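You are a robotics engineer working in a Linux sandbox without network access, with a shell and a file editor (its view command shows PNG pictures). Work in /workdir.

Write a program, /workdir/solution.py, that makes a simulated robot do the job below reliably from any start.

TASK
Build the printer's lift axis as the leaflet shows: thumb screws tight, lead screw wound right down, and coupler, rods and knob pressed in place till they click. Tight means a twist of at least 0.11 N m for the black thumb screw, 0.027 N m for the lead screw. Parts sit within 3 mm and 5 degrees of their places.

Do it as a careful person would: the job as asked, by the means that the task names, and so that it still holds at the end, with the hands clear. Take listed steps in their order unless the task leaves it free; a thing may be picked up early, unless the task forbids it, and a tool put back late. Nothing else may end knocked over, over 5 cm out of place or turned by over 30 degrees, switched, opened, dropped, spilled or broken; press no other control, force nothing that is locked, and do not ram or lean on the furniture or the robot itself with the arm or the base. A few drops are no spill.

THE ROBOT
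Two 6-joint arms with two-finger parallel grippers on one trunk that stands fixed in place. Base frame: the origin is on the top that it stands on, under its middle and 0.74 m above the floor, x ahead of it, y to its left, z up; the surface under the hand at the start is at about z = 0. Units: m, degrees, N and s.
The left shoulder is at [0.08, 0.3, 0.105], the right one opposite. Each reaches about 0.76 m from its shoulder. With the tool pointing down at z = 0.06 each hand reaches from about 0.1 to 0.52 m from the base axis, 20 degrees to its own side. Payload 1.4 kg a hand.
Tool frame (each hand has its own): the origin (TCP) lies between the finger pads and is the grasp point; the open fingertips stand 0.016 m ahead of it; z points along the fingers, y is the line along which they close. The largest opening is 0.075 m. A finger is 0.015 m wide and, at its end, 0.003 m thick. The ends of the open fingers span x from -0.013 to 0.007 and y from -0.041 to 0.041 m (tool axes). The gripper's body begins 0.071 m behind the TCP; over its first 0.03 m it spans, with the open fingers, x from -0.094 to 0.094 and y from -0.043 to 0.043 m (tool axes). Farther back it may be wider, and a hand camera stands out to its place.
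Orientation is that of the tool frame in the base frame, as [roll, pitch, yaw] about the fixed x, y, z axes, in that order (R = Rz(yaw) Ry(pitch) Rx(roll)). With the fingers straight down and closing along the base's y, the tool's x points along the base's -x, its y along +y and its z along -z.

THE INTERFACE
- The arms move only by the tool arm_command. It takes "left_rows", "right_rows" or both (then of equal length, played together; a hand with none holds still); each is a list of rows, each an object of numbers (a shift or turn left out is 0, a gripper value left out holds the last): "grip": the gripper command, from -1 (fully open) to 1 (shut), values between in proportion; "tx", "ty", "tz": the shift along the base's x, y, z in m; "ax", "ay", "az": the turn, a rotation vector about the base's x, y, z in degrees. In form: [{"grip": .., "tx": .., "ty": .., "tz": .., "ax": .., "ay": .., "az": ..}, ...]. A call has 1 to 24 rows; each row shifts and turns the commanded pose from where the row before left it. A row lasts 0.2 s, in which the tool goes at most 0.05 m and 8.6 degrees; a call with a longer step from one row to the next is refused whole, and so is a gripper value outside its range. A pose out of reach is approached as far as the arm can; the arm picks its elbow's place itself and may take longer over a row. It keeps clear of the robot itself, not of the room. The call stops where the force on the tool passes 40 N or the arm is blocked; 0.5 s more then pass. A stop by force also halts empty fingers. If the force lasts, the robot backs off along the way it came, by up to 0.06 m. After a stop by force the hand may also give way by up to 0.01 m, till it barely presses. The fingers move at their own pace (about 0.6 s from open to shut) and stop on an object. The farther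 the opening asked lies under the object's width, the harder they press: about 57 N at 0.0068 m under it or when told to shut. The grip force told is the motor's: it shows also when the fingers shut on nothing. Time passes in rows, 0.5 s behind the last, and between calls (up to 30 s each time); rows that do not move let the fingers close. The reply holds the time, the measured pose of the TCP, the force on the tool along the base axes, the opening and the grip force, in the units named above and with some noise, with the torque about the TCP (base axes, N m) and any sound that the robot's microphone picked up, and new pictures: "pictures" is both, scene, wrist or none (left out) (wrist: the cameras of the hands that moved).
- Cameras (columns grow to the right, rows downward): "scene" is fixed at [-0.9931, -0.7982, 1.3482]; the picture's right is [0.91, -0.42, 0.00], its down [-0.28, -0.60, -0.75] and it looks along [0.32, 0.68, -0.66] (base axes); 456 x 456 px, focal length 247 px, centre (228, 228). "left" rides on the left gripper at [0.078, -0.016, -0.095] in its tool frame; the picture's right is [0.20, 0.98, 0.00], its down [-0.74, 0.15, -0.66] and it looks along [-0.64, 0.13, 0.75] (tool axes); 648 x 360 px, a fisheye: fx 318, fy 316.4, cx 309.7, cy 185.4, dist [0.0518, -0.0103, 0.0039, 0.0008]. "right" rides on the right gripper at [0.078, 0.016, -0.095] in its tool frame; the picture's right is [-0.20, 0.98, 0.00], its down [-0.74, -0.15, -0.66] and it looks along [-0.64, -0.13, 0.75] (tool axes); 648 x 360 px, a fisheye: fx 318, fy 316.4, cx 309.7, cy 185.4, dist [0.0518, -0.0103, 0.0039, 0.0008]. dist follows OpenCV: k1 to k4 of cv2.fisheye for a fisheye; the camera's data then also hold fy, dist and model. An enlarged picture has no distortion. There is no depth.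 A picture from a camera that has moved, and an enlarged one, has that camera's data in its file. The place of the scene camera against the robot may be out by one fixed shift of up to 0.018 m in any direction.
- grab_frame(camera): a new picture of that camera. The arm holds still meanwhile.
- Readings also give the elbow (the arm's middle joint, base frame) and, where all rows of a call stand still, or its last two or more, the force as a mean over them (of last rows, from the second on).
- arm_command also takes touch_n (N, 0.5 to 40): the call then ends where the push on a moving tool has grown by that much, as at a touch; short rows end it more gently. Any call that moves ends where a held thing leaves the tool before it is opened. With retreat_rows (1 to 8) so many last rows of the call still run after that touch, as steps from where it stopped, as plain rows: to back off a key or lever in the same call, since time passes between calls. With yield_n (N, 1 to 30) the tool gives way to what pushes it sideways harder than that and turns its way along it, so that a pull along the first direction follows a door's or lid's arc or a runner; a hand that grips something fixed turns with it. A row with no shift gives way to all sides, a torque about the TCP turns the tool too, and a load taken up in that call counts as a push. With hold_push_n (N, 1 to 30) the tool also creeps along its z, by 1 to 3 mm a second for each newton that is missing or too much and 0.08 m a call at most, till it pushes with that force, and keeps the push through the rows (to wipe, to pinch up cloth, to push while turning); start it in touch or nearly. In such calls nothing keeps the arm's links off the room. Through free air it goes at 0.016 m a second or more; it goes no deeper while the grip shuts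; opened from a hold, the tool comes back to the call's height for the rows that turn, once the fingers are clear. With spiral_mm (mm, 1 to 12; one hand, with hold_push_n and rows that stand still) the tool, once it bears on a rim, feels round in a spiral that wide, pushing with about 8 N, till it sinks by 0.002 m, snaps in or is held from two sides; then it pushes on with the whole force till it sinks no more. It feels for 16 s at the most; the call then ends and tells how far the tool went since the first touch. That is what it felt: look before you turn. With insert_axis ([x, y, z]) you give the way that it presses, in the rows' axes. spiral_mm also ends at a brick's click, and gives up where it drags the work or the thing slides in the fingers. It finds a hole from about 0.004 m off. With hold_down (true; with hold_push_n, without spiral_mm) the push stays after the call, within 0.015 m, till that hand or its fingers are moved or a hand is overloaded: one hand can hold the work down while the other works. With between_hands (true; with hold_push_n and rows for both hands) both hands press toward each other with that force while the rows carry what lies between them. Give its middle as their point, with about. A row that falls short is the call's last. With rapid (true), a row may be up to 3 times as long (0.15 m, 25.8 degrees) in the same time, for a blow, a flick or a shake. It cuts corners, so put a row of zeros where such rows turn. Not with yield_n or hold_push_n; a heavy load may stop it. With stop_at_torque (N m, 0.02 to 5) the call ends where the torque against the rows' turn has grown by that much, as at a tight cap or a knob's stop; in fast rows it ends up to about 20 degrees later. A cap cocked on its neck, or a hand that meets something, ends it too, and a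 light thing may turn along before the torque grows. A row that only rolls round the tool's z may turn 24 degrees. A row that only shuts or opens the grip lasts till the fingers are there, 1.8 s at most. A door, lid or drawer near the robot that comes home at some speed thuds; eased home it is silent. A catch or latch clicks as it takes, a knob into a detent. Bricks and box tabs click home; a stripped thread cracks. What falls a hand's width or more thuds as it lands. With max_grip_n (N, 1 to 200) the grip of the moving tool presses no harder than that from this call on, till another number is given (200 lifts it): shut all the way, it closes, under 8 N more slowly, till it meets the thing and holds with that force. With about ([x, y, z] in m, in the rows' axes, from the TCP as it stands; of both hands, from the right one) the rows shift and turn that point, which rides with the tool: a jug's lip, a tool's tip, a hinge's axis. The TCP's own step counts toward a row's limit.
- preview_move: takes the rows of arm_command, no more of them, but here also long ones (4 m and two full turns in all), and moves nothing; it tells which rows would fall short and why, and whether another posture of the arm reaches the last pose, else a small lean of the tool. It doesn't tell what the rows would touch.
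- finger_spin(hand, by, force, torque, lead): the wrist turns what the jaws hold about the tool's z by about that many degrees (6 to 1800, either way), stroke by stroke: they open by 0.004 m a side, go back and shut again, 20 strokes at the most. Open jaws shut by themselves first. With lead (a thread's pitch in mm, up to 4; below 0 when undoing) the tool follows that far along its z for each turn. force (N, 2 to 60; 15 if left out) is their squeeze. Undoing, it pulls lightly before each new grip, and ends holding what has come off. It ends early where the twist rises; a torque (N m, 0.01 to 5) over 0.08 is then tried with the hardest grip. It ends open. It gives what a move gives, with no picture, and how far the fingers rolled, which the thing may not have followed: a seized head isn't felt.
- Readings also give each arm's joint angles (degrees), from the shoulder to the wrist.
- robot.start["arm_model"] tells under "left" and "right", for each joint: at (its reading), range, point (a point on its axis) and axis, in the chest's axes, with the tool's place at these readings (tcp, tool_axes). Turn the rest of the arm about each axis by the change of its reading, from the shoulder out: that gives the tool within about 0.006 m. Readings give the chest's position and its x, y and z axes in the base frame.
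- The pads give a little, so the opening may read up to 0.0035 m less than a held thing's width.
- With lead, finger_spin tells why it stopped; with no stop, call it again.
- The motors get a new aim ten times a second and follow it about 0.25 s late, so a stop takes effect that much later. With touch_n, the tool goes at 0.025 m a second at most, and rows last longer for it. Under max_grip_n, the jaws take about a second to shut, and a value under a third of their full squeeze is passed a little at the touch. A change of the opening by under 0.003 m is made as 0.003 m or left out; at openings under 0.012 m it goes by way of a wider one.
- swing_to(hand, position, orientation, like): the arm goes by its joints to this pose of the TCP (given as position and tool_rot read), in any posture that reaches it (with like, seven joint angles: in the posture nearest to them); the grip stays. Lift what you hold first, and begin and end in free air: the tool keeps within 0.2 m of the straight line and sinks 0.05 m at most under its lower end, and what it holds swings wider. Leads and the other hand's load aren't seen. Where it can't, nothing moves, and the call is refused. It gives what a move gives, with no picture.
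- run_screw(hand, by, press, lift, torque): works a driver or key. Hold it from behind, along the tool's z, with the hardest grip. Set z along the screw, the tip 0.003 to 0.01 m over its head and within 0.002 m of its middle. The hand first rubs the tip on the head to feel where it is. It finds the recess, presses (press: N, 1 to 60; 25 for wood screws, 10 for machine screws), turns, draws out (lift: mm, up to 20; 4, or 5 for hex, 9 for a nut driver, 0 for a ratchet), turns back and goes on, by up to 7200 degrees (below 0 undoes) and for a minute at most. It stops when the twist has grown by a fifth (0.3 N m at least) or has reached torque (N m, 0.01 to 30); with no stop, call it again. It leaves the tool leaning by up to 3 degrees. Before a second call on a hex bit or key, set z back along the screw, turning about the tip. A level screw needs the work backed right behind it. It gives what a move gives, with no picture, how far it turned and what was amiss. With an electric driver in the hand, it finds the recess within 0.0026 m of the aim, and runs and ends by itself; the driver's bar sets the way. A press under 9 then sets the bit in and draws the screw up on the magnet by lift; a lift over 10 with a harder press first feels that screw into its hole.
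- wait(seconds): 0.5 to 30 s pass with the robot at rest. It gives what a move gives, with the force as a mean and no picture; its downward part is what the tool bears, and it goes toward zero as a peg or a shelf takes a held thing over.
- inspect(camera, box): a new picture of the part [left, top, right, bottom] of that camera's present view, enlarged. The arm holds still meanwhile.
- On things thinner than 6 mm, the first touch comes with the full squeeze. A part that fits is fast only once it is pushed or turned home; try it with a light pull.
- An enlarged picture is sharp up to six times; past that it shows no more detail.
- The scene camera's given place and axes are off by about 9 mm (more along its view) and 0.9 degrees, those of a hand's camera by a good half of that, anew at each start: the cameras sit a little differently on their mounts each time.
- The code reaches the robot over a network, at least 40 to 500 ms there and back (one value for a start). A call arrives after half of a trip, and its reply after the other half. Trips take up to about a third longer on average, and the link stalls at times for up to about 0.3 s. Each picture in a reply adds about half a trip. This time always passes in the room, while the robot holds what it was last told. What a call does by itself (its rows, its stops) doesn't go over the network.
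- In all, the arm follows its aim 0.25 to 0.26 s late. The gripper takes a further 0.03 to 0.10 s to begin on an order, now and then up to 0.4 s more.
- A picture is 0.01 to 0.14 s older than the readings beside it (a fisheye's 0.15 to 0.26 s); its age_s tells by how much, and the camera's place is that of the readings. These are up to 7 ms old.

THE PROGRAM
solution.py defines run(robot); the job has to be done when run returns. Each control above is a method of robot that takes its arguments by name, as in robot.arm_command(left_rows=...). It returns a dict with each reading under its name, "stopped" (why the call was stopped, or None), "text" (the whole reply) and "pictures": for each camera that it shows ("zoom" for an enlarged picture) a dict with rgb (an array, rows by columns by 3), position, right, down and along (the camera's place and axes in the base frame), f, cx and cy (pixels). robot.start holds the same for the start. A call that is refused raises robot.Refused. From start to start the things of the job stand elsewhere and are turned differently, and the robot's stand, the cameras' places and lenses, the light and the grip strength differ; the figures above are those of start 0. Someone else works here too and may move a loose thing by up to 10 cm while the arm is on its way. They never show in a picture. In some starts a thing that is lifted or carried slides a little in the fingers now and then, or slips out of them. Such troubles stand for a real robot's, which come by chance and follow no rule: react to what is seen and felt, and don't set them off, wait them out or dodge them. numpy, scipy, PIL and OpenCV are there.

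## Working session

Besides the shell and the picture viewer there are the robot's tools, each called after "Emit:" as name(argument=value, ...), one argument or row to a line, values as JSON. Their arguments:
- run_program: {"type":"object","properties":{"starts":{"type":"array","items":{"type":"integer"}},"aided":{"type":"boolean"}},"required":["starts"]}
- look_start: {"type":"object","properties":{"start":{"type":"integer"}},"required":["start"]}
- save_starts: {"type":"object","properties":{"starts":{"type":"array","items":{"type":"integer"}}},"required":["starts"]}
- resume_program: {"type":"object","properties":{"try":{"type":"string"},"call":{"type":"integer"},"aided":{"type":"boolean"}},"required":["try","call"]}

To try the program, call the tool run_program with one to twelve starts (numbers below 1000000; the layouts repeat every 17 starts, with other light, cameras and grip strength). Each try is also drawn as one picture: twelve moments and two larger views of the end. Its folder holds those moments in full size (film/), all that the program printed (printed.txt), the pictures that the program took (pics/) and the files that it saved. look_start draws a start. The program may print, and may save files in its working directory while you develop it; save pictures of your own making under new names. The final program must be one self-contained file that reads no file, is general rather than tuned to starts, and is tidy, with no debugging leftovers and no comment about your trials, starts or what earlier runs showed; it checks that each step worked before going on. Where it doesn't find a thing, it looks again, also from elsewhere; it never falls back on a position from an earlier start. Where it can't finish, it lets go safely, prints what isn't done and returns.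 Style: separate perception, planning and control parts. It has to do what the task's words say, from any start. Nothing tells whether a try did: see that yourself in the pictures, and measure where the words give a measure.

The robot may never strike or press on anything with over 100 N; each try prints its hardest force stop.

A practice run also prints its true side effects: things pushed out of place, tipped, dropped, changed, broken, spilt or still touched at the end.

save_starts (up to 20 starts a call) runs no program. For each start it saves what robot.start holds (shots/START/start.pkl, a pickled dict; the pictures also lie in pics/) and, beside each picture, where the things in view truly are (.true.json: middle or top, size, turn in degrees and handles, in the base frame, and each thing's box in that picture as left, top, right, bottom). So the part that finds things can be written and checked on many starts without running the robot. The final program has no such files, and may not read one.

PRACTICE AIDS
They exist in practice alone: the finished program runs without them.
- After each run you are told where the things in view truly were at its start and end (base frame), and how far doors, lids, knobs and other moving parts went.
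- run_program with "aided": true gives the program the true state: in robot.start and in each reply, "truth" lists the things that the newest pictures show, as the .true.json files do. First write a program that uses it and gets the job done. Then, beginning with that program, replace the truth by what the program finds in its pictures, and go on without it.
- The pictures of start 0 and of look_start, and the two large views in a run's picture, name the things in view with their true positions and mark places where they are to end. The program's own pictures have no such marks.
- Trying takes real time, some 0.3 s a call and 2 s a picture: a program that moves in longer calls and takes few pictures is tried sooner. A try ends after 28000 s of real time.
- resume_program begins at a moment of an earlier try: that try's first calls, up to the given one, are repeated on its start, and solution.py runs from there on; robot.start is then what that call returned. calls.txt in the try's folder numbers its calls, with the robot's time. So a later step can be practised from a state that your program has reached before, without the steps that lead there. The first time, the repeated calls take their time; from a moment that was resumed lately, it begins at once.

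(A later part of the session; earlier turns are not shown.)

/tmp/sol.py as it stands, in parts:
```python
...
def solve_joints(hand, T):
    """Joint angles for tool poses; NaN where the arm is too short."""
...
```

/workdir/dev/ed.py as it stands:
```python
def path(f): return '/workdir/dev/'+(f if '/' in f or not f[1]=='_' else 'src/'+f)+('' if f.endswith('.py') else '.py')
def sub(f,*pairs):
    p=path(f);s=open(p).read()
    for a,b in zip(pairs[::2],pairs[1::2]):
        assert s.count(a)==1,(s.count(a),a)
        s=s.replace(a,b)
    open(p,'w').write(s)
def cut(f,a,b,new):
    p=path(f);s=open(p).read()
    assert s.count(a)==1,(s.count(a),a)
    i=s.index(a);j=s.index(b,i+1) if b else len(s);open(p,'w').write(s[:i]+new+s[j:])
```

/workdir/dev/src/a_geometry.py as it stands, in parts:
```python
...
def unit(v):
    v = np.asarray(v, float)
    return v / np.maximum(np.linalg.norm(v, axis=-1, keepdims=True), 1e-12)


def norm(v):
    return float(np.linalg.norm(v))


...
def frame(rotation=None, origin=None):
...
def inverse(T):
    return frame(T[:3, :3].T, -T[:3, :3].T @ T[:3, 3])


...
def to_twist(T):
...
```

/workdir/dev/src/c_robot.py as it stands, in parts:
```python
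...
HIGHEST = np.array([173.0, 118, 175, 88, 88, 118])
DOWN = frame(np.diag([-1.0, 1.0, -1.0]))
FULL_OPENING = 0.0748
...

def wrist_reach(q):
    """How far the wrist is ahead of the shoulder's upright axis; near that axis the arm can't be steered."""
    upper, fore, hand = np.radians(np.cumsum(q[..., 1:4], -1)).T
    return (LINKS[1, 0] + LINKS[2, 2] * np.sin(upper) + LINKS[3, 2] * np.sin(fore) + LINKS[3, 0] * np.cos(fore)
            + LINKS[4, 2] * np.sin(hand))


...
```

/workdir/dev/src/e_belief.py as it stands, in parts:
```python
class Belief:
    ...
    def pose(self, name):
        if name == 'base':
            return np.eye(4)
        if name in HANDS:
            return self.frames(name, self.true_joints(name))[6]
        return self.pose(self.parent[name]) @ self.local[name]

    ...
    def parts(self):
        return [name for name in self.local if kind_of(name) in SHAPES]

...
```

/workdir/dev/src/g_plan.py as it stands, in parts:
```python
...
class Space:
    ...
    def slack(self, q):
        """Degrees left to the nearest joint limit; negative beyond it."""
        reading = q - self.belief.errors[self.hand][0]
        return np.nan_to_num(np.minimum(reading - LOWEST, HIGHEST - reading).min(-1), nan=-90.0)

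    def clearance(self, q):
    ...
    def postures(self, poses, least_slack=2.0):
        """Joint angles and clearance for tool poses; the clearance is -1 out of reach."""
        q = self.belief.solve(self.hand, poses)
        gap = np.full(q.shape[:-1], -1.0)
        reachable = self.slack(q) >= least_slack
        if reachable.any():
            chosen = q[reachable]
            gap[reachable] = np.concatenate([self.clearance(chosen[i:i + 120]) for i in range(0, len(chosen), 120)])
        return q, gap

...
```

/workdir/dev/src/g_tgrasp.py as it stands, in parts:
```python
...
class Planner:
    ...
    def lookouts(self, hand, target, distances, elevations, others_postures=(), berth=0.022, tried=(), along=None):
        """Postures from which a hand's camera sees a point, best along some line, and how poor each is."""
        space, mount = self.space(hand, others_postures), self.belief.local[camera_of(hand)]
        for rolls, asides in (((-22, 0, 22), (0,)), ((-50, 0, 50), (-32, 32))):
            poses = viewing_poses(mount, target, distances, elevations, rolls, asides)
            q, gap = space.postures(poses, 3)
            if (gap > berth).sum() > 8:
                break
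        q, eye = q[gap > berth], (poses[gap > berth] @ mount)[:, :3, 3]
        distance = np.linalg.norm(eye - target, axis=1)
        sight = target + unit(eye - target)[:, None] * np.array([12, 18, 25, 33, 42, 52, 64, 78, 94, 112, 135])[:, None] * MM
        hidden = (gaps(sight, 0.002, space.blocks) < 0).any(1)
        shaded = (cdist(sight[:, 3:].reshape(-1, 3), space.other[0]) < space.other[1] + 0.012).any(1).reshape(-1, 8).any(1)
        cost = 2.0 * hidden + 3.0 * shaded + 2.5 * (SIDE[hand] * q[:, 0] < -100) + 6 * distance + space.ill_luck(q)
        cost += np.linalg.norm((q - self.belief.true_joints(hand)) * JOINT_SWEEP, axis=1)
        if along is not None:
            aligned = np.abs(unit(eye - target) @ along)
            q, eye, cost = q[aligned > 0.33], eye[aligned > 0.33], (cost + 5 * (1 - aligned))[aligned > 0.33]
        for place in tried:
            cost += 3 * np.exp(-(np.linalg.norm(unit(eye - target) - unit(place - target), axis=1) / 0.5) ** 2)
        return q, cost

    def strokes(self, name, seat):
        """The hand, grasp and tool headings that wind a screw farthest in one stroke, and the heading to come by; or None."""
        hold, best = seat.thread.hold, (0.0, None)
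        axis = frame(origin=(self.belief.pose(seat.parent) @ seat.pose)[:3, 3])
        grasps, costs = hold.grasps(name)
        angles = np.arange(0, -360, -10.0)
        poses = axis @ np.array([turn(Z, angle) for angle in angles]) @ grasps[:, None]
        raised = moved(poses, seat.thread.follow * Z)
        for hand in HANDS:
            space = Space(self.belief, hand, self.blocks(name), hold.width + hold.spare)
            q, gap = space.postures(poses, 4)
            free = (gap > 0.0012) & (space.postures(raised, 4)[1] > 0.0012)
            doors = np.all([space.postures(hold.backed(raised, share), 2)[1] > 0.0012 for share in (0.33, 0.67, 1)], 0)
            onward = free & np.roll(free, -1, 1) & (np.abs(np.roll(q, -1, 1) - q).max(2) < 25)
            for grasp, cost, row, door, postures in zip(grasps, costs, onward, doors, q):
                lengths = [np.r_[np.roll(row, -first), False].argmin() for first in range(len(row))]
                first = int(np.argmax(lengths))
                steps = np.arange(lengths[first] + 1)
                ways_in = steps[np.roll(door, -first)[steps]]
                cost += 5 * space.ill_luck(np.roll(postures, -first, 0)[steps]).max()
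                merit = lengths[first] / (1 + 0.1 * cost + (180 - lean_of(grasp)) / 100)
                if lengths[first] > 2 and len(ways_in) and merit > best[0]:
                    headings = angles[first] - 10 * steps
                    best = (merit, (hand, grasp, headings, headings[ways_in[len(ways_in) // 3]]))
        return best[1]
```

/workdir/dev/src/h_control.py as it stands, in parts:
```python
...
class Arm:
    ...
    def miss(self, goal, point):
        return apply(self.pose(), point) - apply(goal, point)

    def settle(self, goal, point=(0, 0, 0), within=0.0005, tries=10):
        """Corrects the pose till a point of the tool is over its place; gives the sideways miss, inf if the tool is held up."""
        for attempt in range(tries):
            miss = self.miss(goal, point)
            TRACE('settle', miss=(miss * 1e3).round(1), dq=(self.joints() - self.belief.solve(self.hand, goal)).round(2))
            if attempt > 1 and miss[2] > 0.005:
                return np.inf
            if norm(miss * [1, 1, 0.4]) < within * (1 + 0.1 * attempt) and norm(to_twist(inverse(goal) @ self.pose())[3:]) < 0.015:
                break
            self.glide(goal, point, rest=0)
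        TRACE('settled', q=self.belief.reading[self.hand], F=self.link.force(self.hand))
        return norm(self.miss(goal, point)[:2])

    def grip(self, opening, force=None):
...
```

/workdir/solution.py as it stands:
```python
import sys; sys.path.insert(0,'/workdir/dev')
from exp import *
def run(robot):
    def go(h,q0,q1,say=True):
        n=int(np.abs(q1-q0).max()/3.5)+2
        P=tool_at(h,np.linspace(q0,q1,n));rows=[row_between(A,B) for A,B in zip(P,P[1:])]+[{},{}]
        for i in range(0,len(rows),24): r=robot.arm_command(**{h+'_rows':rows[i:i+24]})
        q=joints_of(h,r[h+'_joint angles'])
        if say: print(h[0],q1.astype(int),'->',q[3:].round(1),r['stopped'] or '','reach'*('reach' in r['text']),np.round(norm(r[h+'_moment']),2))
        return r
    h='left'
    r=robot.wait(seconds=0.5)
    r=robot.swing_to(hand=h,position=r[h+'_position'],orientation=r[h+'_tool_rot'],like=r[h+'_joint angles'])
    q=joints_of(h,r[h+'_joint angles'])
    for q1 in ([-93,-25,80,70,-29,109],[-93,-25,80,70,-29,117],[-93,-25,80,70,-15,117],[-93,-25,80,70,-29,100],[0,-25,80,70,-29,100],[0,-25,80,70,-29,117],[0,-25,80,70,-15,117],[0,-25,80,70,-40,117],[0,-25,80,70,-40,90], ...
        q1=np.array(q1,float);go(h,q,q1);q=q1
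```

```bash
cd /workdir/dev; cat > e1.py <<'EOF'
from ed import *
sub('c_robot','''def wrist_reach(q):''','''def range_left(q):
    """Degrees from these joint angles to the nearest limit of the motors' aim; negative beyond it."""
    return np.nan_to_num(np.minimum(q - LOWEST, HIGHEST - q).min(-1), nan=-90.0)


def wrist_reach(q):''',
'''DOWN = frame(np.diag''','''OVERTRAVEL = 1.5
DOWN = frame(np.diag''')
sub('g_plan','''        """Degrees left to the nearest joint limit; negative beyond it."""
        reading = q - self.belief.errors[self.hand][0]
        return np.nan_to_num(np.minimum(reading - LOWEST, HIGHEST - reading).min(-1), nan=-90.0)
''','''        return range_left(q - self.belief.errors[self.hand][0])
''',
'''        """Joint angles and clearance for tool poses; the clearance is -1 out of reach."""''',
'''        """Joint angles and clearance for tool poses; the clearance is -1 where the motors or the links can't get there."""''',
'''        reachable = self.slack(q) >= least_slack
''','''        reachable = np.minimum(self.slack(q), range_left(solve_joints(self.hand, poses)) + OVERTRAVEL) >= least_slack
''')
sub('g_tgrasp','''        if along is not None:
            aligned =''','''        if along is not None:
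            cost += self.crowding(target, eye)
            aligned =''',
'''    def strokes(self, name, seat):''','''    def crowding(self, target, eyes):
        """A cost for places from which an upright long part at a spot is seen close beside another, before or behind it."""
        across, cost = unit(np.cross(eyes - target, Z)), np.zeros(len(eyes))
        for name in filter(is_long, self.belief.parts()):
            way = (self.belief.pose(name)[:3, 3] - target) * [1, 1, 0]
            if self.belief.parent[name] not in HANDS and 0.02 < norm(way) < 0.1:
                cost += 2 * np.exp(-(across @ way / 0.02) ** 4)
        return cost

    def strokes(self, name, seat):''')
sub('h_control','''gives the sideways miss, inf if the tool is held up."""''','''gives the sideways miss, inf if the tool is held back."""''',
'''        return norm(self.miss(goal, point)[:2])
''','''        return norm(self.miss(goal, point)[:2]) if norm(to_twist(inverse(goal) @ self.pose())[3:]) < 0.05 else np.inf
''')
EOF
python3 e1.py; grep -n "def unit" -A3 src/a_geometry.py; cat harness.py; cat src/j_find.py
```

```text
27:def unit(v):
28-    v = np.asarray(v, float)
29-    return v / np.maximum(np.linalg.norm(v, axis=-1, keepdims=True), 1e-12)
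30-
import sys; sys.path.insert(0,'/workdir/dev')
from exp import *
@guarded
def run(robot):
    x=setup(robot);x.run();TRACE.say('END',note(x))


# The parts that lie loose on the table, the larger ones first, and where the stand has a hole to fit each of the others.
LOOSE = ('carriage', 'top block', 'strap', 'motor', 'knob', 'coupler', 'bushing 1', 'bushing 2', 'sleeve 1', 'sleeve 2')
RACKED = {'rod 1': seat_at(84, 0, 5), 'rod 2': seat_at(42, 0, 5), 'lead screw': seat_at(0, 0, 5),
          'screw 1': seat_at(-42, 0, 9.8), 'screw 2': seat_at(-84, 0, 9.8)}
LOOSE_IN_HOLE = spread([0.4, 0.4, 0.6], [1.3, 1.3, 0.01])
SEATED_DOUBTS = [spread(0.01, 0.01), spread([1.5, 1.5, 8], [3, 3, 4])]


class Finder:
    """Finds the parts: roughly in wide pictures from several places, then exactly in a close one."""

    def __init__(self, hands):
        self.hands, self.link, self.belief, self.eyes, self.planner = hands, hands.link, hands.belief, hands.eyes, hands.planner
        self.sightings, self.shots, self.glances, self.table = {hand: [] for hand in HANDS}, [], [], None
        self.disturbed, self.rolling, self.table_ends = set(), {}, (-np.inf, np.inf)

    def survey(self):
        """Learns the arms' errors and roughly what stands where, and finds the stand and its parts."""
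        for hand in HANDS:
            self.hands.rise(hand)
        self.shots = self.look_round()
        if 'foot' not in self.belief.local:
            self.shots += self.look_round(-12)
        if 'foot' not in self.belief.local:
            raise Setback('the foot is not to be seen')
        for hand in HANDS:
            self.calibrate(hand, 4)
        self.table = TableMap(self.belief, self.shots, known=['foot'])
        for name in ('stand', *LOOSE):
            for pose in self.candidates(self.table, name)[:1]:
                self.belief.put(name, 'base', pose, spread(5, 5))
        self.map_clutter()
        for hand in HANDS:
            self.calibrate(hand, 8)
        self.table = TableMap(self.belief, self.shots, known=['foot'])
        self.table_ends = self.table.ends()
        self.pin_down(['stand'])
        self.empty_stand()
        self.seek(RACKED)

    def take_stock(self):
        """Finds the loose parts exactly, and maps what else stands on the table."""
        self.pin_down(LOOSE)
        self.seek(SEATS)
        if not set(SEATS) <= set(self.belief.local):
            self.shots = self.look_round()
            self.table = TableMap(self.belief, self.shots, known=['foot'])
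            self.seek(SEATS)
        self.map_clutter()
        TRACE('survey', shots=self.shots)
        self.shots, self.table = [], None

    def pin_down(self, names):
        """Looks closely at those of some parts that are roughly known, from left to right."""
        for name in sorted(set(names) & set(self.belief.parts()), key=lambda name: -self.belief.pose(name)[1, 3]):
            self.find_among(name, self.candidates(self.table, name, self.belief.pose(name)[:3, 3]))

    def seek(self, names):
        """Looks for those of some parts that are not yet known."""
        for name in names:
            if name not in self.belief.local:
                self.find_among(name, self.candidates(self.table, name))

    def map_clutter(self):
        """Takes all but the known parts as clutter, and the room above the stand too till its long parts are known."""
        self.planner.clutter = [Clutter(TableMap(self.belief, self.shots, known=self.belief.parts()))]
        self.thin_clutter(self.glances)
        if 'stand' in self.belief.local and not any(is_long(name) for name in self.belief.parts()):
            self.planner.clutter.append(Block(self.belief.pose('stand'), (0.11, 0.022, 0.18)))

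    def thin_clutter(self, shots):
        """Drops what has left its place since it was mapped."""
        if shots:
            self.planner.clutter[0].thin(TableMap(self.belief, shots, known=self.belief.parts()))

    def look_over(self, spot):
        """Wide pictures of the table round a spot, from three places."""
        tried, shots = [], []
        for hand in filter(None, (self.view_of(spot, tried, (0.28, 0.33, 0.4), (50, 62, 74)) for _ in range(3))):
            self.hands.open_if_free(hand)
            shots.append(self.eyes.shot(hand))
        return shots

    def look_round(self, turned=0):
        """Wide pictures of the whole table from high above it."""
        shots = []
        for hand in HANDS[::-1]:
            self.hands.park(OTHER[hand])
            if not self.sightings[hand]:
                self.eyes.measure_fingers(hand)
            for posture in SURVEY_POSTURES:
                self.hands.assume(hand, posture + [turned, 0, 0, 0, 0, 0])
                self.hands.open_if_free(hand)
                shots.append(self.eyes.shot(hand))
                if len(self.sightings[hand]) < 8:
                    self.sight_foot(hand, shots[-1].view)
        return shots

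    def sight_foot(self, hand, view=None):
        if self.sightings[hand]:
            seen = self.eyes.measure(hand, 'foot', least_support=0.55)
        else:
            seen = self.eyes.spot_foot(hand, view or self.eyes.wide(hand))
        if seen:
            self.sightings[hand].append(self.belief.true_joints(hand))

    def calibrate(self, hand, count):
        """Looks at the foot from postures unlike those so far, till it has been seen so often."""
        target, tried = apply(self.belief.pose('foot'), 0.02 * Z), list(self.sightings[hand])
        while len(self.sightings[hand]) < count and len(tried) < count + 6:
            self.hands.park(OTHER[hand])
            q, cost = self.planner.lookouts(hand, target, (0.2, 0.26, 0.32, 0.39, 0.46), (40, 52, 64, 76), berth=0.0295)
            if not self.hands.take_post(hand, q, cost - (cdist(q, tried).min(1) / 25 if tried else 0)):
                break
            tried.append(self.belief.true_joints(hand))
            self.sight_foot(hand)

    def rests(self, name):
        """The ways a part may lie: one with flat sides lies as it was laid out till it has gone missing."""
        return resting_poses(name)[:1 if symmetry_of(name) and name not in self.disturbed else None]

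    def candidates(self, table, name, near=None, least_merit=0.22):
        """Poses at which the map suggests a part and nothing else is known; parts lie near their kit's foot or stand."""
        racked = name in RACKED and 'stand' in self.belief.local
        if near is None:
            near = (self.belief.pose('stand') @ RACKED[name] if racked else self.belief.pose('foot'))[:3, 3]
        blocks, found, long = TRUNK + self.belief.blocks(name), [], is_long(name)
        for merit, pose in (BarMap(self.belief, table.shots, self.planner.clutter[:1] + TRUNK).candidates(name) if long
                            else table.candidates(name, self.rests(name), least_merit)):
            heart = apply(pose, heart_of(name))
            room = min(block.distance(np.array([[*heart[:2], block.pose[2, 3]]]))[0] for block in blocks)
            if (long or room > 0.004) and self.table_ends[0] < heart[1] < self.table_ends[1]:
                found.append(((1.5 if racked else 0.5) * norm(heart - near) - merit, pose))
        return [pose for _, pose in sorted(found, key=lambda candidate: candidate[0])]

    def find_among(self, name, poses):
        """Looks closely at the likeliest of some poses; true when the part is found."""
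        if any((self.trace_bar if is_long(name) else self.examine)(name, pose) for pose in poses[:3]):
            return True
        self.belief.forget(name)
        return False

    def examine(self, name, pose):
        """Looks for a part at about this pose, from up to two places."""
        heart, tried = apply(pose, heart_of(name)), []
        for _ in range(2):
            self.belief.put(name, 'base', pose, spread(5, 5))
            hand = self.view_of(heart, tried, (0.17, 0.21, 0.26, 0.32) if reach_of(name) < 0.1 else (0.28, 0.34))
            if hand and (self.recognise(hand, name, pose) or self.glance(hand, name, heart)):
                return True
        return False

    def recognise(self, hand, name, pose):
        """Makes sure of a part that is thought to lie at about this pose in a camera's view."""
        yaw = yaw_of(pose) if symmetry_of(name) and lean_of(pose) < 1 else 0.0
        self.belief.put(name, 'base', on_table(*apply(pose, heart_of(name))[:2], yaw), spread([5, 5, 0.3], 0.05))
        before = self.belief.snapshot()
        if self.eyes.identify(hand, name, self.rests(name), 0.72 if kind_of(name) == 'screw' else 0.55):
            self.note_rolling(hand, name)
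            if name != 'coupler' or self.tell_ends(name):
                return True
        else:
            self.belief.go_back(before)
        self.belief.forget(name)
        return False

    def trace_bar(self, name, pose):
        """Makes sure of a long part that is thought to lie or lean at about this pose, from two sides."""
        doubts, tried, seen = [spread([size, size, 2 * size], [size, size, 0.01], heart_of(name)) for size in (0.5, 5)], [], []
        self.belief.put(name, 'base', pose, doubts[1] / 3)
        while len(seen) < 3 and seen.count(True) < 2 and seen.count(False) < 2:
            hand = self.view_of(apply(self.belief.pose(name), heart_of(name)), tried, (0.24, 0.29, 0.34))
            seen.append(hand and self.eyes.track([hand], name, doubts))
        if seen.count(True) == 2:
            self.note_rolling(hand, name)
            return self.tell_ends(name)
        return False

    def note_rolling(self, hand, name):
        """Looks twice at a part that can roll, and notes its speed if it does."""
        self.rolling.pop(name, None)
        places, times = [], []
        for pause in (0.5, 2.5) if can_roll(name, self.belief.pose(name)) else ():
            self.link.call('wait', seconds=pause)
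            if self.eyes.track([hand], name, resting_doubts(name, self.belief.pose(name))[1:]):
                places.append(apply(self.belief.pose(name), heart_of(name)) * [1, 1, 0])
                times.append(self.link.clock())
        TRACE('roll', name=name, way=np.diff(places, axis=0) * 1e3 if places else None, took=np.diff(times))
        if len(places) == 2 and norm(places[1] - places[0]) > 0.001:
            self.rolling[name] = (places[1] - places[0]) / (times[1] - times[0]), times[1]

    def anticipate(self, name):
        """Takes a rolling part to lie where it will be when a hand gets to it."""
        if name in self.rolling:
            speed, seen = self.rolling.pop(name)
            pose = moved(self.belief.pose(name), speed * min(90, self.link.clock() + 15 - seen))
            self.belief.put(name, 'base', pose, resting_doubts(name, pose)[1])

    def glance(self, hand, name, near):
        """Looks round a spot for a part that has rolled or been pushed away from it."""
        self.glances = [*self.glances[-5:], self.eyes.shot(hand)]
        table = TableMap(self.belief, self.glances[-1:], known=self.belief.parts())
        poses = [pose for pose in self.candidates(table, name, near, 0.4) if 0.008 < norm(apply(pose, heart_of(name)) - near) < 0.2]
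        return any(self.recognise(hand, name, pose) for pose in poses[:2])

    def tell_ends(self, name):
        """Tells a part's ends apart by its bores, band or thread; true once that is done."""
        tried = []
        for _ in range(3):
            pose = self.belief.pose(name)
            views = ((0.22, 0.27, 0.33), (42, 54, 66)) if is_long(name) else ((0.15, 0.19, 0.24, 0.3), (22, 32, 42, 54, 70), pose[:3, 2])
            hand = self.view_of(apply(pose, heart_of(name)), tried, *views)
            if hand and self.eyes.track([hand], name, resting_doubts(name, pose)):
                as_thought = self.eyes.ends_as_thought(hand, name)
                if as_thought is False:
                    self.belief.reframe(name, end_for_end(name))
                if as_thought is not None:
                    return True
        return False

    def view_of(self, target, tried, distances, elevations=(42, 54, 66), along=None):
        """Points the handier camera at a spot from a place not yet tried; gives its hand."""
        for hand in sorted(HANDS, key=lambda hand: norm(target - shoulder(hand))):
            self.hands.park(OTHER[hand])
            q, cost = self.planner.lookouts(hand, target, distances, elevations, tried=tried, along=along)
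            if self.hands.take_post(hand, q, cost):
                tried.append(self.belief.pose(camera_of(hand))[:3, 3])
                return hand
        return None

    def empty_stand(self):
        """Finds which parts stand in the stand's holes."""
        if 'stand' not in self.belief.local:
            return
        tried, unsure = [], list(RACKED)
        for _ in range(3):
            hand = self.view_of(apply(self.belief.pose('stand'), 0.1 * Z), tried, (0.28, 0.33, 0.38), (26, 34, 42),
                                self.belief.pose('stand')[:3, 1])
            stand = hand and self.belief.relative(camera_of(hand), 'stand')[0]
            view = hand and self.eyes.close(hand, apply(stand, list(itertools.product((-0.115, 0.115), (-0.025, 0.025), (0, 0.18)))))
            if not view or not self.eyes.measure(hand, 'stand', view):
                continue
            if len(unsure) == len(RACKED):
                self.eyes.orient_stand(hand, view, [RACKED['rod 1'], RACKED['rod 2']])
            for name in list(unsure):
                self.belief.put(name, 'stand', RACKED[name], LOOSE_IN_HOLE)
                seen = self.eyes.measure(hand, name, view)
                if not seen:
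                    self.belief.forget(name)
                if seen or seen is False and kind_of(name) == 'screw':
                    unsure.remove(name)
            if not unsure:
                break

    def sight(self, name, doubts=None):
        """Looks at a part where it should be, from up to three places; gives the hand that saw it, or None."""
        tried, denied = [], 0
        distances = (0.17, 0.21, 0.26, 0.32) if reach_of(name) < 0.08 else (0.26, 0.32, 0.38)
        while len(tried) < 3 and denied < 2:
            pose = self.belief.pose(name)
            hand = self.view_of(apply(pose, heart_of(name)), tried, distances, (22, 34, 46, 58))
            if not hand:
                break
            if self.belief.parent[name] != 'base':
                self.eyes.track([hand], self.belief.parent[name], resting_doubts('foot', np.eye(4)))
            seen = self.eyes.track([hand], name, doubts or resting_doubts(name, pose))
            if seen:
                return hand
            denied += seen is False
        return None

    def gauge(self, name, cameras):
        """Measures how high the lead screw stands by the end of its thread; true once that is done."""
        tried = []
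        for attempt in range(4):
            if attempt:
                cameras = [self.view_of(apply(self.belief.pose(name), THREAD_END * Z), tried, (0.18, 0.23, 0.29), (12, 22, 34))]
            for hand in filter(None, cameras):
                rise = self.eyes.thread_rise(hand, name, -0.016, 0.04) if self.eyes.measure(hand, name) else None
                if rise is not None:
                    self.belief.reframe(name, shift(z=rise))
                    return True
        return False

    def refind(self, name):
        """Finds a part that was missed: where it was, with what it stands in, or elsewhere."""
        parent = self.belief.parent.get(name)
        if parent in ('foot', 'stand') and not self.sight(parent):
            self.search(parent)
        if parent != 'base':
            found = parent and self.sight(name, SEATED_DOUBTS if parent == 'foot' else None)
        elif apply(self.belief.pose(name), corners_of(shape_of(name)))[:, 2].min() > 0.008:
            found = False
        else:
            found = self.chase(name) if can_roll(name, self.belief.pose(name)) else self.sight(name)
        if not found:
            self.search(name)

    def chase(self, name):
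        """Looks for a part that may have rolled, where it was and round about; true when it is found."""
        pose = self.belief.pose(name)
        try:
            return self.find_among(name, [pose])
        finally:
            if name not in self.belief.local:
                self.belief.put(name, 'base', pose, resting_doubts(name, pose)[-1])

    def search(self, name):
        """Finds a part anew, and with it the parts that it carries."""
        self.disturbed.add(name)
        if name not in self.belief.local:
            return self.scour(name, None, 0.065)
        last = self.belief.pose(name)
        riders = {rider: self.belief.local[rider] for rider in self.belief.parts() if self.belief.parent[rider] == name}
        tallest = max([0.065] + [apply(pose, top_of(rider))[2] for rider, pose in riders.items()])
        for part in (name, *riders):
            self.belief.forget(part)
        try:
            self.scour(name, apply(last, heart_of(name)) * [1, 1, 0], tallest)
        finally:
            if name in ('foot', 'stand'):
                if name not in self.belief.local:
                    self.belief.put(name, 'base', last, resting_doubts(name, last)[1])
                self.belief.reframe(name, turn(Z, 180 * (self.belief.pose(name)[:3, 0] @ last[:3, 0] < 0)))
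            for rider, pose in riders.items():
                self.belief.put(rider, name, pose, LOOSE_IN_HOLE)

    def scour(self, name, last, height):
        """Searches round the place where a part was last, then the whole table; the arms stay above its height."""
        clutter = self.planner.clutter
        try:
            for everywhere in (False, False, True) if last is not None else (True,):
                keep_off = [] if last is None else [Block(shift(*last), (*[0.12 + reach_of(name)] * 2, height), True)]
                if everywhere:
                    self.planner.clutter = clutter + keep_off + [Block(shift(0.3, 0, 0), (1, 1, 0.065))]
                    shots = self.look_round()
                else:
                    self.planner.clutter = clutter + keep_off
                    shots = self.look_over(last)
                self.planner.clutter = clutter + keep_off if height > 0.07 else clutter
                poses = self.candidates(TableMap(self.belief, shots, known=self.belief.parts()), name, last) if shots else []
                least_gap = -np.inf if last is None else 0.018 if is_long(name) and not everywhere else 0.0
                gap_at = lambda pose: clutter[0].distance(apply(pose, heart_of(name))[None] * [1, 1, 0])[0]
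                if self.find_among(name, [pose for pose in poses if gap_at(pose) > least_gap]):
                    if last is None:
                        clutter[0].erase(blocks_of(name, self.belief.pose(name)), 0.02)
                    return
        finally:
            self.planner.clutter = clutter
        raise Setback(f'the {name} is not to be found')
```

```bash
cd /workdir/dev; cp harness.py ../solution.py; rm -f ../runs/070*/0*.ck ../runs/070*/1*.ck; df -h /workdir | tail -1
```

```text
/dev/vda        252G   38G   44G  47% /
```

Emit:
run_program(
  starts=[146,147,148,149,150,151,152,153,154,155,156,157],
  aided=true,
)

```text
start 146: the program ran to its end; ended at 964 s after 498 calls; force stops 0; side effects: none; picture: runs/076_start146/film.png
truly, at the start (base frame, m): axis foot middle [0.245, -0.085, 0.023], turned -101.0 degrees; stop sleeve middle [0.432, -0.326, 0.03], turned -118.0 degrees; stop sleeve middle [0.365, -0.042, 0.03], turned -116.0 degrees; lift carriage middle [0.262, -0.354, 0.01], turned -31.0 degrees; top block middle [0.224, -0.233, 0.009], turned -163.0 degrees; black thumb screw middle [0.418, -0.24, 0.009], turned -160.0 degrees; guide rod middle [0.362, -0.136, 0.09], turned 90.0 degrees; black thumb screw middle [0.38, -0.375, 0.009], turned -90.0 degrees; guide rod middle [0.362, -0.178, 0.09], turned 90.0 degrees; shaft coupler middle [0.333, 0.055, 0.01], turned -90.0 degrees; lead screw middle [0.362, -0.22, 0.073], turned 90.0 degrees; jog knob middle [0.258, 0.119, 0.009], turned -17.0 degrees; filament drive wheel middle [0.33, 0.372, 0.009], turned 90.0 degrees; output bearing middle [0.267, 0.372, 0.004], turned 90.0 degrees; gearbox cover middle [0.324, 0.459, 0.007], turned -100.0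 degrees; ring gear middle [0.214, 0.476, 0.015], turned -82.0 degrees
truly, at the end (base frame, m): axis foot middle [0.245, -0.085, 0.023], turned -101.0 degrees; lift motor middle [0.245, -0.085, 0.038], turned 169.0 degrees; motor strap middle [0.245, -0.085, 0.05], turned -101.0 degrees; stop sleeve middle [0.432, -0.326, 0.03], turned -118.0 degrees; lift carriage middle [0.262, -0.354, 0.01], turned -31.0 degrees; top block middle [0.224, -0.233, 0.009], turned -163.0 degrees; black thumb screw middle [0.439, -0.299, 0.009], turned -160.0 degrees; black thumb screw middle [0.38, -0.375, 0.009], turned -90.0 degrees; guide rod middle [0.362, -0.178, 0.09], turned 90.0 degrees; lead screw middle [0.362, -0.22, 0.073], turned 90.0 degrees; jog knob middle [0.258, 0.119, 0.009], turned -17.0 degrees; ring gear middle [0.214, 0.476, 0.015], turned -82.0 degrees; output carrier middle [0.197, 0.385, 0.018], turned -105.0 degrees; output bearing middle [0.267, 0.372, 0.004], turned 90.0 degrees; gearbox cover middle [0.324, 0.459, 0.007], turned -100.0 degrees; filament drive wheel middle [0.333, 0.366, 0.009], turned 109.0 degrees
Stopped, as the screw 1 is not where it was. Not done: fit the screw 1, fit the screw 2, run screw 1 in, tighten screw 2, tighten screw 1, fit the coupler, fit the rod 1, fit the rod 2, fit the sleeve 1, fit the sleeve 2, fit the carriage, fit the bushing 1, fit the bushing 2, seat the bushings, fit the lead screw, wind the lead screw down, fit the top block, fit the knob

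start 147: the program ran to its end; ended at 2282 s after 1235 calls; force stops 0; side effects: none; picture: runs/076_start147/film.png
truly, at the start (base frame, m): axis foot middle [0.261, -0.092, 0.023], turned 83.0 degrees; lift motor middle [0.342, 0.259, 0.03], turned -55.0 degrees; stop sleeve middle [0.319, 0.199, 0.03], turned -137.0 degrees; lift carriage middle [0.503, -0.237, 0.01], turned -139.0 degrees; top block middle [0.028, -0.138, 0.009], turned -161.0 degrees; black thumb screw middle [0.362, -0.212, 0.026], turned 90.0 degrees; guide rod middle [0.362, -0.086, 0.09], turned 90.0 degrees; black thumb screw middle [0.362, -0.254, 0.026], turned 90.0 degrees; guide rod middle [0.362, -0.128, 0.09], turned 90.0 degrees; shaft coupler middle [0.234, 0.32, 0.01], turned 137.0 degrees; lead screw middle [0.362, -0.17, 0.073], turned 90.0 degrees; jog knob middle [0.277, 0.096, 0.009], turned -143.0 degrees; filament drive wheel middle [0.33, 0.422, 0.009], turned 90.0 degrees; output bearing middle [0.267, 0.422, 0.004], turned 90.0 degrees; leaflet middle [0.554, 0.121, 0.133], turned -88.0 degrees; gearbox cover middle [0.324, 0.509, 0.007], turned -100.0 degrees
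truly, at the end (base frame, m): axis foot middle [0.26, -0.092, 0.023], turned 83.0 degrees; lift motor middle [0.26, -0.092, 0.038], turned -97.0 degrees; motor strap middle [0.259, -0.092, 0.05], turned -97.0 degrees; stop sleeve middle [0.265, -0.051, 0.058], turned -178.0 degrees; brass bushing middle [0.265, -0.051, 0.101], turned -153.0 degrees; brass bushing middle [0.255, -0.134, 0.101], turned 14.0 degrees; top block middle [0.26, -0.092, 0.175], turned -97.0 degrees; black thumb screw middle [0.229, -0.089, 0.053], turned 63.0 degrees; guide rod middle [0.264, -0.051, 0.093], turned 83.0 degrees; black thumb screw middle [0.29, -0.096, 0.053], turned -106.0 degrees; guide rod middle [0.255, -0.134, 0.093], turned -22.0 degrees; shaft coupler middle [0.26, -0.092, 0.069], turned 108.0 degrees; lead screw middle [0.26, -0.092, 0.138], turned 99.0 degrees; jog knob middle [0.26, -0.092, 0.202], turned -149.0 degrees; ring gear middle [0.214, 0.526, 0.015], turned -82.0 degrees; planet carrier middle [0.197, 0.765, 0.014], turned -70.0 degrees
The lift axis is built.

start 148: the simulator could not run this start; take another

start 149: the program ran to its end; ended at 2276 s after 1294 calls; force stops 0; side effects: none; picture: runs/076_start149/film.png
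truly, at the start (base frame, m): axis foot middle [0.242, -0.028, 0.023], turned 42.0 degrees; lift motor middle [0.19, 0.231, 0.03], turned 179.0 degrees; stop sleeve middle [0.474, -0.125, 0.03], turned 88.0 degrees; brass bushing middle [0.255, -0.248, 0.012], turned -172.0 degrees; stop sleeve middle [0.264, -0.156, 0.03], turned -161.0 degrees; brass bushing middle [0.392, 0.201, 0.012], turned 0.0 degrees; lift carriage middle [0.21, -0.329, 0.01], turned 4.0 degrees; top block middle [0.341, -0.332, 0.009], turned 74.0 degrees; black thumb screw middle [0.293, -0.209, 0.009], turned -23.0 degrees; guide rod middle [0.412, -0.136, 0.09], turned 90.0 degrees; black thumb screw middle [0.481, -0.367, 0.009], turned -179.0 degrees; guide rod middle [0.412, -0.178, 0.09], turned 90.0 degrees; shaft coupler middle [0.436, -0.005, 0.01], turned -72.0 degrees; lead screw middle [0.412, -0.22, 0.073], turned 90.0 degrees; jog knob middle [0.287, 0.144, 0.009], turned 97.0 degrees; filament drive wheel middle [0.38, 0.372, 0.009], turned 90.0 degrees
truly, at the end (base frame, m): axis foot middle [0.242, -0.027, 0.023], turned 40.0 degrees; motor strap middle [0.242, -0.027, 0.05], turned -140.0 degrees; brass bushing middle [0.21, -0.054, 0.101], turned -54.0 degrees; lift carriage middle [0.242, -0.027, 0.098], turned 40.0 degrees; top block middle [0.242, -0.027, 0.175], turned 40.0 degrees; lead screw middle [0.242, -0.027, 0.138], turned 116.0 degrees; jog knob middle [0.242, -0.027, 0.202], turned 91.0 degrees; ring gear middle [0.264, 0.476, 0.015], turned -82.0 degrees; output bearing middle [0.317, 0.372, 0.004], turned 90.0 degrees; gearbox cover middle [0.374, 0.459, 0.007], turned -100.0 degrees; filament drive wheel middle [0.38, 0.372, 0.009], turned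 90.0 degrees; planet carrier middle [0.247, 0.715, 0.014], turned -70.0 degrees
The lift axis is built.

start 150: the simulator could not run this start; take another

start 151: the program ran to its end; ended at 2686 s after 1348 calls; force stops 0; side effects: none; picture: runs/076_start151/film.png
truly, at the start (base frame, m): axis foot middle [0.187, -0.082, 0.023], turned -114.0 degrees; lift motor middle [0.314, -0.128, 0.03], turned -39.0 degrees; motor strap middle [0.267, 0.126, 0.004], turned -77.0 degrees; brass bushing middle [0.397, -0.039, 0.012], turned -85.0 degrees; stop sleeve middle [0.388, 0.001, 0.03], turned -69.0 degrees; brass bushing middle [0.369, 0.148, 0.012], turned -170.0 degrees; top block middle [0.292, 0.062, 0.009], turned 1.0 degrees; black thumb screw middle [0.333, -0.243, 0.009], turned 134.0 degrees; guide rod middle [0.412, -0.136, 0.09], turned 90.0 degrees; black thumb screw middle [0.383, -0.342, 0.009], turned 155.0 degrees; guide rod middle [0.412, -0.178, 0.09], turned 90.0 degrees; shaft coupler middle [0.244, 0.206, 0.01], turned -128.0 degrees; lead screw middle [0.412, -0.22, 0.073], turned 90.0 degrees; jog knob middle [0.395, 0.239, 0.009], turned -93.0 degrees; filament drive wheel middle [0.38, 0.372, 0.009], turned 90.0 degrees; output bearing middle [0.317, 0.372, 0.004], turned 90.0 degrees
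truly, at the end (base frame, m): axis foot middle [0.186, -0.08, 0.023], turned -115.0 degrees; stop sleeve middle [0.168, -0.119, 0.058], turned 178.0 degrees; lift carriage middle [0.186, -0.081, 0.098], turned -115.0 degrees; top block middle [0.186, -0.08, 0.175], turned 65.0 degrees; lead screw middle [0.186, -0.081, 0.138], turned 170.0 degrees; jog knob middle [0.186, -0.081, 0.202], turned -148.0 degrees; ring gear middle [0.264, 0.476, 0.015], turned -82.0 degrees; output bearing middle [0.317, 0.372, 0.004], turned 90.0 degrees; gearbox cover middle [0.374, 0.459, 0.007], turned -100.0 degrees; filament drive wheel middle [0.38, 0.372, 0.009], turned 90.0 degrees; planet carrier middle [0.247, 0.715, 0.014], turned -70.0 degrees; leaflet middle [0.591, 0.6, 0.133], turned -90.0 degrees
The lift axis is built.

start 152: the program ran to its end; ended at 2495 s after 1252 calls; force stops 0; side effects: none; picture: runs/076_start152/film.png
truly, at the start (base frame, m): axis foot middle [0.219, 0.089, 0.023], turned -162.0 degrees; motor strap middle [0.352, 0.25, 0.004], turned -70.0 degrees; stop sleeve middle [0.327, -0.09, 0.03], turned -162.0 degrees; brass bushing middle [0.385, 0.102, 0.012], turned -127.0 degrees; stop sleeve middle [0.301, 0.378, 0.03], turned -69.0 degrees; brass bushing middle [0.407, 0.184, 0.012], turned -72.0 degrees; lift carriage middle [0.323, -0.183, 0.01], turned -24.0 degrees; top block middle [0.205, -0.094, 0.009], turned 109.0 degrees; black thumb screw middle [0.455, -0.169, 0.009], turned -60.0 degrees; guide rod middle [0.412, -0.036, 0.09], turned 90.0 degrees; black thumb screw middle [0.446, -0.259, 0.009], turned -146.0 degrees; guide rod middle [0.412, -0.078, 0.09], turned 90.0 degrees; shaft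 coupler middle [0.279, 0.23, 0.01], turned 37.0 degrees; lead screw middle [0.412, -0.12, 0.073], turned 90.0 degrees; jog knob middle [0.456, 0.167, 0.009], turned -62.0 degrees; filament drive wheel middle [0.38, 0.472, 0.009], turned 90.0 degrees
truly, at the end (base frame, m): axis foot middle [0.219, 0.088, 0.023], turned -161.0 degrees; lift motor middle [0.219, 0.088, 0.038], turned -71.0 degrees; motor strap middle [0.219, 0.088, 0.05], turned -161.0 degrees; brass bushing middle [0.179, 0.075, 0.101], turned -156.0 degrees; stop sleeve middle [0.179, 0.075, 0.058], turned 165.0 degrees; brass bushing middle [0.259, 0.102, 0.101], turned -90.0 degrees; lift carriage middle [0.219, 0.089, 0.098], turned 19.0 degrees; top block middle [0.219, 0.089, 0.175], turned 19.0 degrees; guide rod middle [0.259, 0.102, 0.093], turned -146.0 degrees; lead screw middle [0.219, 0.089, 0.138], turned 124.0 degrees; jog knob middle [0.219, 0.089, 0.202], turned -104.0 degrees; output carrier middle [0.247, 0.485, 0.018], turned -105.0 degrees; ring gear middle [0.264, 0.576, 0.015], turned -82.0 degrees; filament drive wheel middle [0.38, 0.472, 0.009], turned 90.0 degrees; gearbox cover middle [0.374, 0.559, 0.007], turned -100.0 degrees; planet carrier middle [0.247, 0.815, 0.014], turned -70.0 degrees
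The lift axis is built.

start 153: the program ran to its end; ended at 2598 s after 1499 calls; force stops 0; side effects: none; picture: runs/076_start153/film.png
truly, at the start (base frame, m): axis foot middle [0.156, 0.019, 0.023], turned -165.0 degrees; lift motor middle [0.309, 0.166, 0.03], turned 72.0 degrees; stop sleeve middle [0.326, 0.059, 0.03], turned -61.0 degrees; stop sleeve middle [0.282, -0.007, 0.03], turned -164.0 degrees; lift carriage middle [0.134, -0.15, 0.01], turned -134.0 degrees; top block middle [0.26, -0.348, 0.009], turned 107.0 degrees; black thumb screw middle [0.379, -0.193, 0.009], turned -34.0 degrees; guide rod middle [0.312, -0.086, 0.09], turned 90.0 degrees; black thumb screw middle [0.36, -0.27, 0.009], turned -49.0 degrees; guide rod middle [0.312, -0.128, 0.09], turned 90.0 degrees; shaft coupler middle [0.281, 0.059, 0.01], turned 1.0 degrees; lead screw middle [0.312, -0.17, 0.073], turned 90.0 degrees; jog knob middle [0.261, 0.246, 0.009], turned 16.0 degrees; leaflet middle [0.488, 0.155, 0.133], turned -96.0 degrees; filament drive wheel middle [0.28, 0.422, 0.009], turned 90.0 degrees; output bearing middle [0.217, 0.422, 0.004], turned 90.0 degrees
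truly, at the end (base frame, m): axis foot middle [0.171, -0.002, 0.023], turned -146.0 degrees; lift motor middle [0.171, -0.002, 0.038], turned 124.0 degrees; motor strap middle [0.171, -0.002, 0.05], turned -146.0 degrees; brass bushing middle [0.136, -0.026, 0.101], turned 61.0 degrees; brass bushing middle [0.206, 0.022, 0.101], turned -150.0 degrees; lift carriage middle [0.171, -0.002, 0.098], turned -146.0 degrees; top block middle [0.171, -0.002, 0.175], turned -146.0 degrees; guide rod middle [0.206, 0.021, 0.093], turned 108.0 degrees; lead screw middle [0.171, -0.002, 0.138], turned 110.0 degrees; jog knob middle [0.171, -0.002, 0.202], turned -70.0 degrees; output bearing middle [0.217, 0.422, 0.004], turned 90.0 degrees; output carrier middle [0.147, 0.435, 0.018], turned -105.0 degrees; ring gear middle [0.164, 0.526, 0.015], turned -82.0 degrees; gearbox cover middle [0.274, 0.509, 0.007], turned -100.0 degrees; leaflet middle [0.491, 0.65, 0.133], turned -90.0 degrees; planet carrier middle [0.147, 0.765, 0.014], turned -70.0 degrees
The lift axis is built.

start 154: the simulator could not run this start; take another

start 155: the simulator could not run this start; take another

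start 156: the program ran to its end; ended at 2858 s after 1556 calls; force stops 0; side effects: none; picture: runs/076_start156/film.png
truly, at the start (base frame, m): axis foot middle [0.283, -0.061, 0.023], turned -80.0 degrees; lift motor middle [0.391, 0.055, 0.03], turned -92.0 degrees; motor strap middle [0.255, 0.181, 0.004], turned -116.0 degrees; stop sleeve middle [0.231, -0.181, 0.03], turned -173.0 degrees; brass bushing middle [0.386, -0.072, 0.012], turned 156.0 degrees; lift carriage middle [0.284, -0.264, 0.01], turned -143.0 degrees; black thumb screw middle [0.412, -0.262, 0.026], turned 90.0 degrees; guide rod middle [0.412, -0.136, 0.09], turned 90.0 degrees; black thumb screw middle [0.406, -0.354, 0.009], turned -76.0 degrees; guide rod middle [0.412, -0.178, 0.09], turned 90.0 degrees; lead screw middle [0.412, -0.22, 0.073], turned 90.0 degrees; jog knob middle [0.318, 0.083, 0.009], turned 126.0 degrees; filament drive wheel middle [0.38, 0.372, 0.009], turned 90.0 degrees; output bearing middle [0.317, 0.372, 0.004], turned 90.0 degrees; gearbox cover middle [0.374, 0.459, 0.007], turned -100.0 degrees; output carrier middle [0.247, 0.385, 0.018], turned -105.0 degrees
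truly, at the end (base frame, m): axis foot middle [0.282, -0.061, 0.023], turned -81.0 degrees; motor strap middle [0.282, -0.061, 0.05], turned 99.0 degrees; brass bushing middle [0.289, -0.103, 0.101], turned 107.0 degrees; top block middle [0.282, -0.061, 0.175], turned 100.0 degrees; guide rod middle [0.275, -0.02, 0.093], turned 102.0 degrees; guide rod middle [0.289, -0.103, 0.093], turned 114.0 degrees; lead screw middle [0.282, -0.061, 0.138], turned 132.0 degrees; jog knob middle [0.282, -0.061, 0.202], turned 135.0 degrees; ring gear middle [0.264, 0.476, 0.015], turned -82.0 degrees; output bearing middle [0.317, 0.372, 0.004], turned 90.0 degrees; gearbox cover middle [0.374, 0.459, 0.007], turned -100.0 degrees; filament drive wheel middle [0.38, 0.372, 0.009], turned 90.0 degrees; planet carrier middle [0.247, 0.715, 0.014], turned -70.0 degrees; leaflet middle [0.591, 0.6, 0.133], turned -90.0 degrees
The lift axis is built.

start 157: the simulator could not run this start; take another
```

```bash
cd /workdir/dev; ls -d ../runs/076*; for s in 148 150 154 155 157; do ls ../runs/076_start$s 2>/dev/null | wc -l; tail -2 ../runs/076_start$s/log.txt 2>/dev/null | cut -c1-150; done; dmesg 2>/dev/null | tail -3; python3 hl.py 076 | cut -c1-170 | uniq -f1 -c
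```

```text
../runs/076_start146
../runs/076_start147
../runs/076_start148
../runs/076_start149
../runs/076_start150
../runs/076_start151
../runs/076_start152
../runs/076_start153
../runs/076_start154
../runs/076_start155
../runs/076_start156
../runs/076_start157
6
[79 128] fit#28 right screw 1 sup 1.00 n 89 surprise 0.3  [-0.1 -0.   0.1 -0.1  0.1  0. ]
[79 128] roll name=screw 1 way=[[-0.0875 -0.0594  0.    ]] took=[3.3]
6
[74 130] fit#23 right screw 1 sup 0.09 n 101 surprise 0.9 BAD [ 0.2  0.1 -0.3 -0.3  0.8 -0. ]
[74 130] fit#24 right screw 2 sup 0.17 n 102 surprise 2.1 BAD [-0.3 -0.3  1.1  1.  -0.8  0. ]
7
[93 185] fit#31 left strap sup 0.97 n 237 surprise 1.1  [-4.6  3.3 -0.3  0.1  0.1  0. ]
[93 185] roll name=strap way=None took=[]
7
[98 158] fit#34 left knob sup 0.95 n 145 surprise 0.3  [-1.  -1.1 -0.1  0.   0.   0. ]
[98 158] roll name=knob way=None took=[]
7
[91 160] STEP catch what rolls from the stand cpu 23 rss 447 foot [0.255, 0.019] -4 | 
[91 160] STEP find the loose parts cpu 23 rss 447 foot [0.255, 0.019] -4 | 
      1 == 076_start146
      3 [255] !! fit the screw 1 : Missing the screw 1 is not where it was , take, grasp, close_on]
      1 [317] !! fit the screw 1 : Missing the screw 1 is not where it was fit, fetch, take, grasp]
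      1 [335] !! fit the screw 1 : Missing the screw 1 is not where it was , take, grasp, close_on]
      1 [365] !! fit the screw 1 : Missing the screw 1 is not where it was fit, fetch, take, grasp]
      2 [382] !! fit the screw 1 : Missing the screw 1 is not where it was , take, grasp, close_on]
      1 [415] !! fit the screw 1 : Missing the screw 1 is not where it was fit, fetch, take, grasp]
      1 [431] !! fit the screw 1 : Missing the screw 1 is not where it was , take, grasp, close_on]
      2 [443] !! fit the screw 1 : Missing the screw 1 is not where it was fit, fetch, take, grasp]
      2 [477] !! fit the screw 1 : Missing the screw 1 is not where it was , take, grasp, close_on]
      1 [498 964] END foot [0.245, -0.085] -101 | motor [0, 0, 0]/0 | strap [0, 0, 0]/0
      1 == 076_start147
      1 [151]  held motor 0.79 -> 0.8 [0, 0, 0, 0, 0, 0]
      1 [593] !! fit the coupler : Missing the coupler is not where it was fit, fetch, take, grasp]
      1 [915] !! fit the bushing 1 : the bushing 1 sticks above its place fit, put, lower]
      1 [1235 2282] END foot [0.26, -0.092] 83 | top block [0, 0, -1]/0 | knob [0, 0, 0]/0
      1 == 076_start148
      1 == 076_start149
      1 [1059]  held lead screw 0.49 -> 0.58 [0, 0, 5, 0, 0, 0]
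      1 [1175] !! wind the lead screw down : Missing the foot is not where it was ll_slipping, stroke, look]
      1 [1294 2276] END foot [0.242, -0.027] 40 | top block [0, 0, -1]/0 | knob [0, 0, 0]/0
      1 == 076_start150
      1 == 076_start151
      1 [263]  held screw 1 0.46 -> 0.79 [7, 0, -2, -1, -14, 0]
      1 [264] !! fit the screw 1 : the screw 1 has slid in the fingers put, lower, enter, look]
      1 [342]  held screw 2 0.37 -> 0.86 [-7, 0, 6, 0, 14, 0]
      1 [343] !! fit the screw 2 : the screw 2 has slid in the fingers put, lower, enter, look]
      1 [902] !! fit the carriage : the right arm stopped: a pose was out of reach approach, travel, follow]
      2 [907] !! fit the carriage : the right arm stopped: a pose was out of reach e, grasp, glide, follow]
      1 [1290]  held top block 0.58 -> 0.59 [0, -1, 2, 0, 0, 0]
      1 [1346 2686] END foot [0.186, -0.08] -115 | top block [0, 0, -1]/0 | knob [0, -1, 0]/0
      1 == 076_start152
      2 [791] !! fit the sleeve 2 : the sleeve 2 sticks above its place fit, put, lower]
      1 [1015]  held lead screw 0.54 -> 0.66 [-2, 0, 2, 0, 1, 0]
      1 [1166]  held top block 0.3 -> 0.55 [-3, 1, 2, 0, -2, 1]
      1 [1252 2494] END foot [0.219, 0.088] -161 | top block [0, 1, -1]/0 | knob [0, 1, 0]/0
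      1 == 076_start153
      1 [276] ; the commanded pose is now the measured one ['heard: thud']
      1 [276] !! fit the screw 1 : the right arm stopped: stopped in row 7 (right hand): the held thing left the tool; the commanded pose is now  approach, travel, follow]
      1 [423] !! fit the screw 2 : the screw 2 has slid in the fingers put, lower, enter, look]
      1 [783]  held coupler 0.66 -> 0.76 [1, 0, 0, 0, -1, 0]
      1 [1006]  held sleeve 2 0.52 -> 0.84 [0, 0, -3, 0, 0, -1]
      1 [1015] !! fit the sleeve 2 : the sleeve 2 sticks above its place fit, put, lower]
      1 [1026]  held sleeve 2 0.76 -> 0.87 [0, 0, 3, 0, 0, 1]
      1 [1162]  held bushing 2 0.77 -> 0.79 [3, 0, -1, 0, -8, 0]
      2 [1163] !! fit the bushing 2 : the bushing 2 has slid in the fingers put, lower, enter, look]
      1 [1499 2598] END foot [0.171, -0.002] -146 | top block [0, 0, 0]/0 | knob [0, 0, 0]/0
      1 == 076_start154
      1 == 076_start155
      1 == 076_start156
      1 [256] !! fit the screw 2 : the screw 2 is not in the fingers as it was fetch, put, lower, go]
      1 [283] !! fit the screw 2 : Missing the screw 2 is not where it was , take, grasp, close_on]
      1 [305]  held screw 2 0.22 -> 0.72 [5, 0, -1, 1, 0, 0]
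      1 [343]  held screw 2 0.67 -> 0.85 [8, 0, 1, 0, -16, 0]
      1 [344] !! fit the screw 2 : the screw 2 has slid in the fingers put, lower, enter, look]
      1 [1421]  held top block 0.67 -> 0.72 [0, 0, 1, -1, -1, 0]
      1 [1439] !! fit the top block : the top block does not go in fit, put, lower, enter]
      1 [1556 2858] END foot [0.282, -0.061] -81 | top block [0, 0, -1]/0 | knob [0, 0, 0]/0
      1 == 076_start157
```

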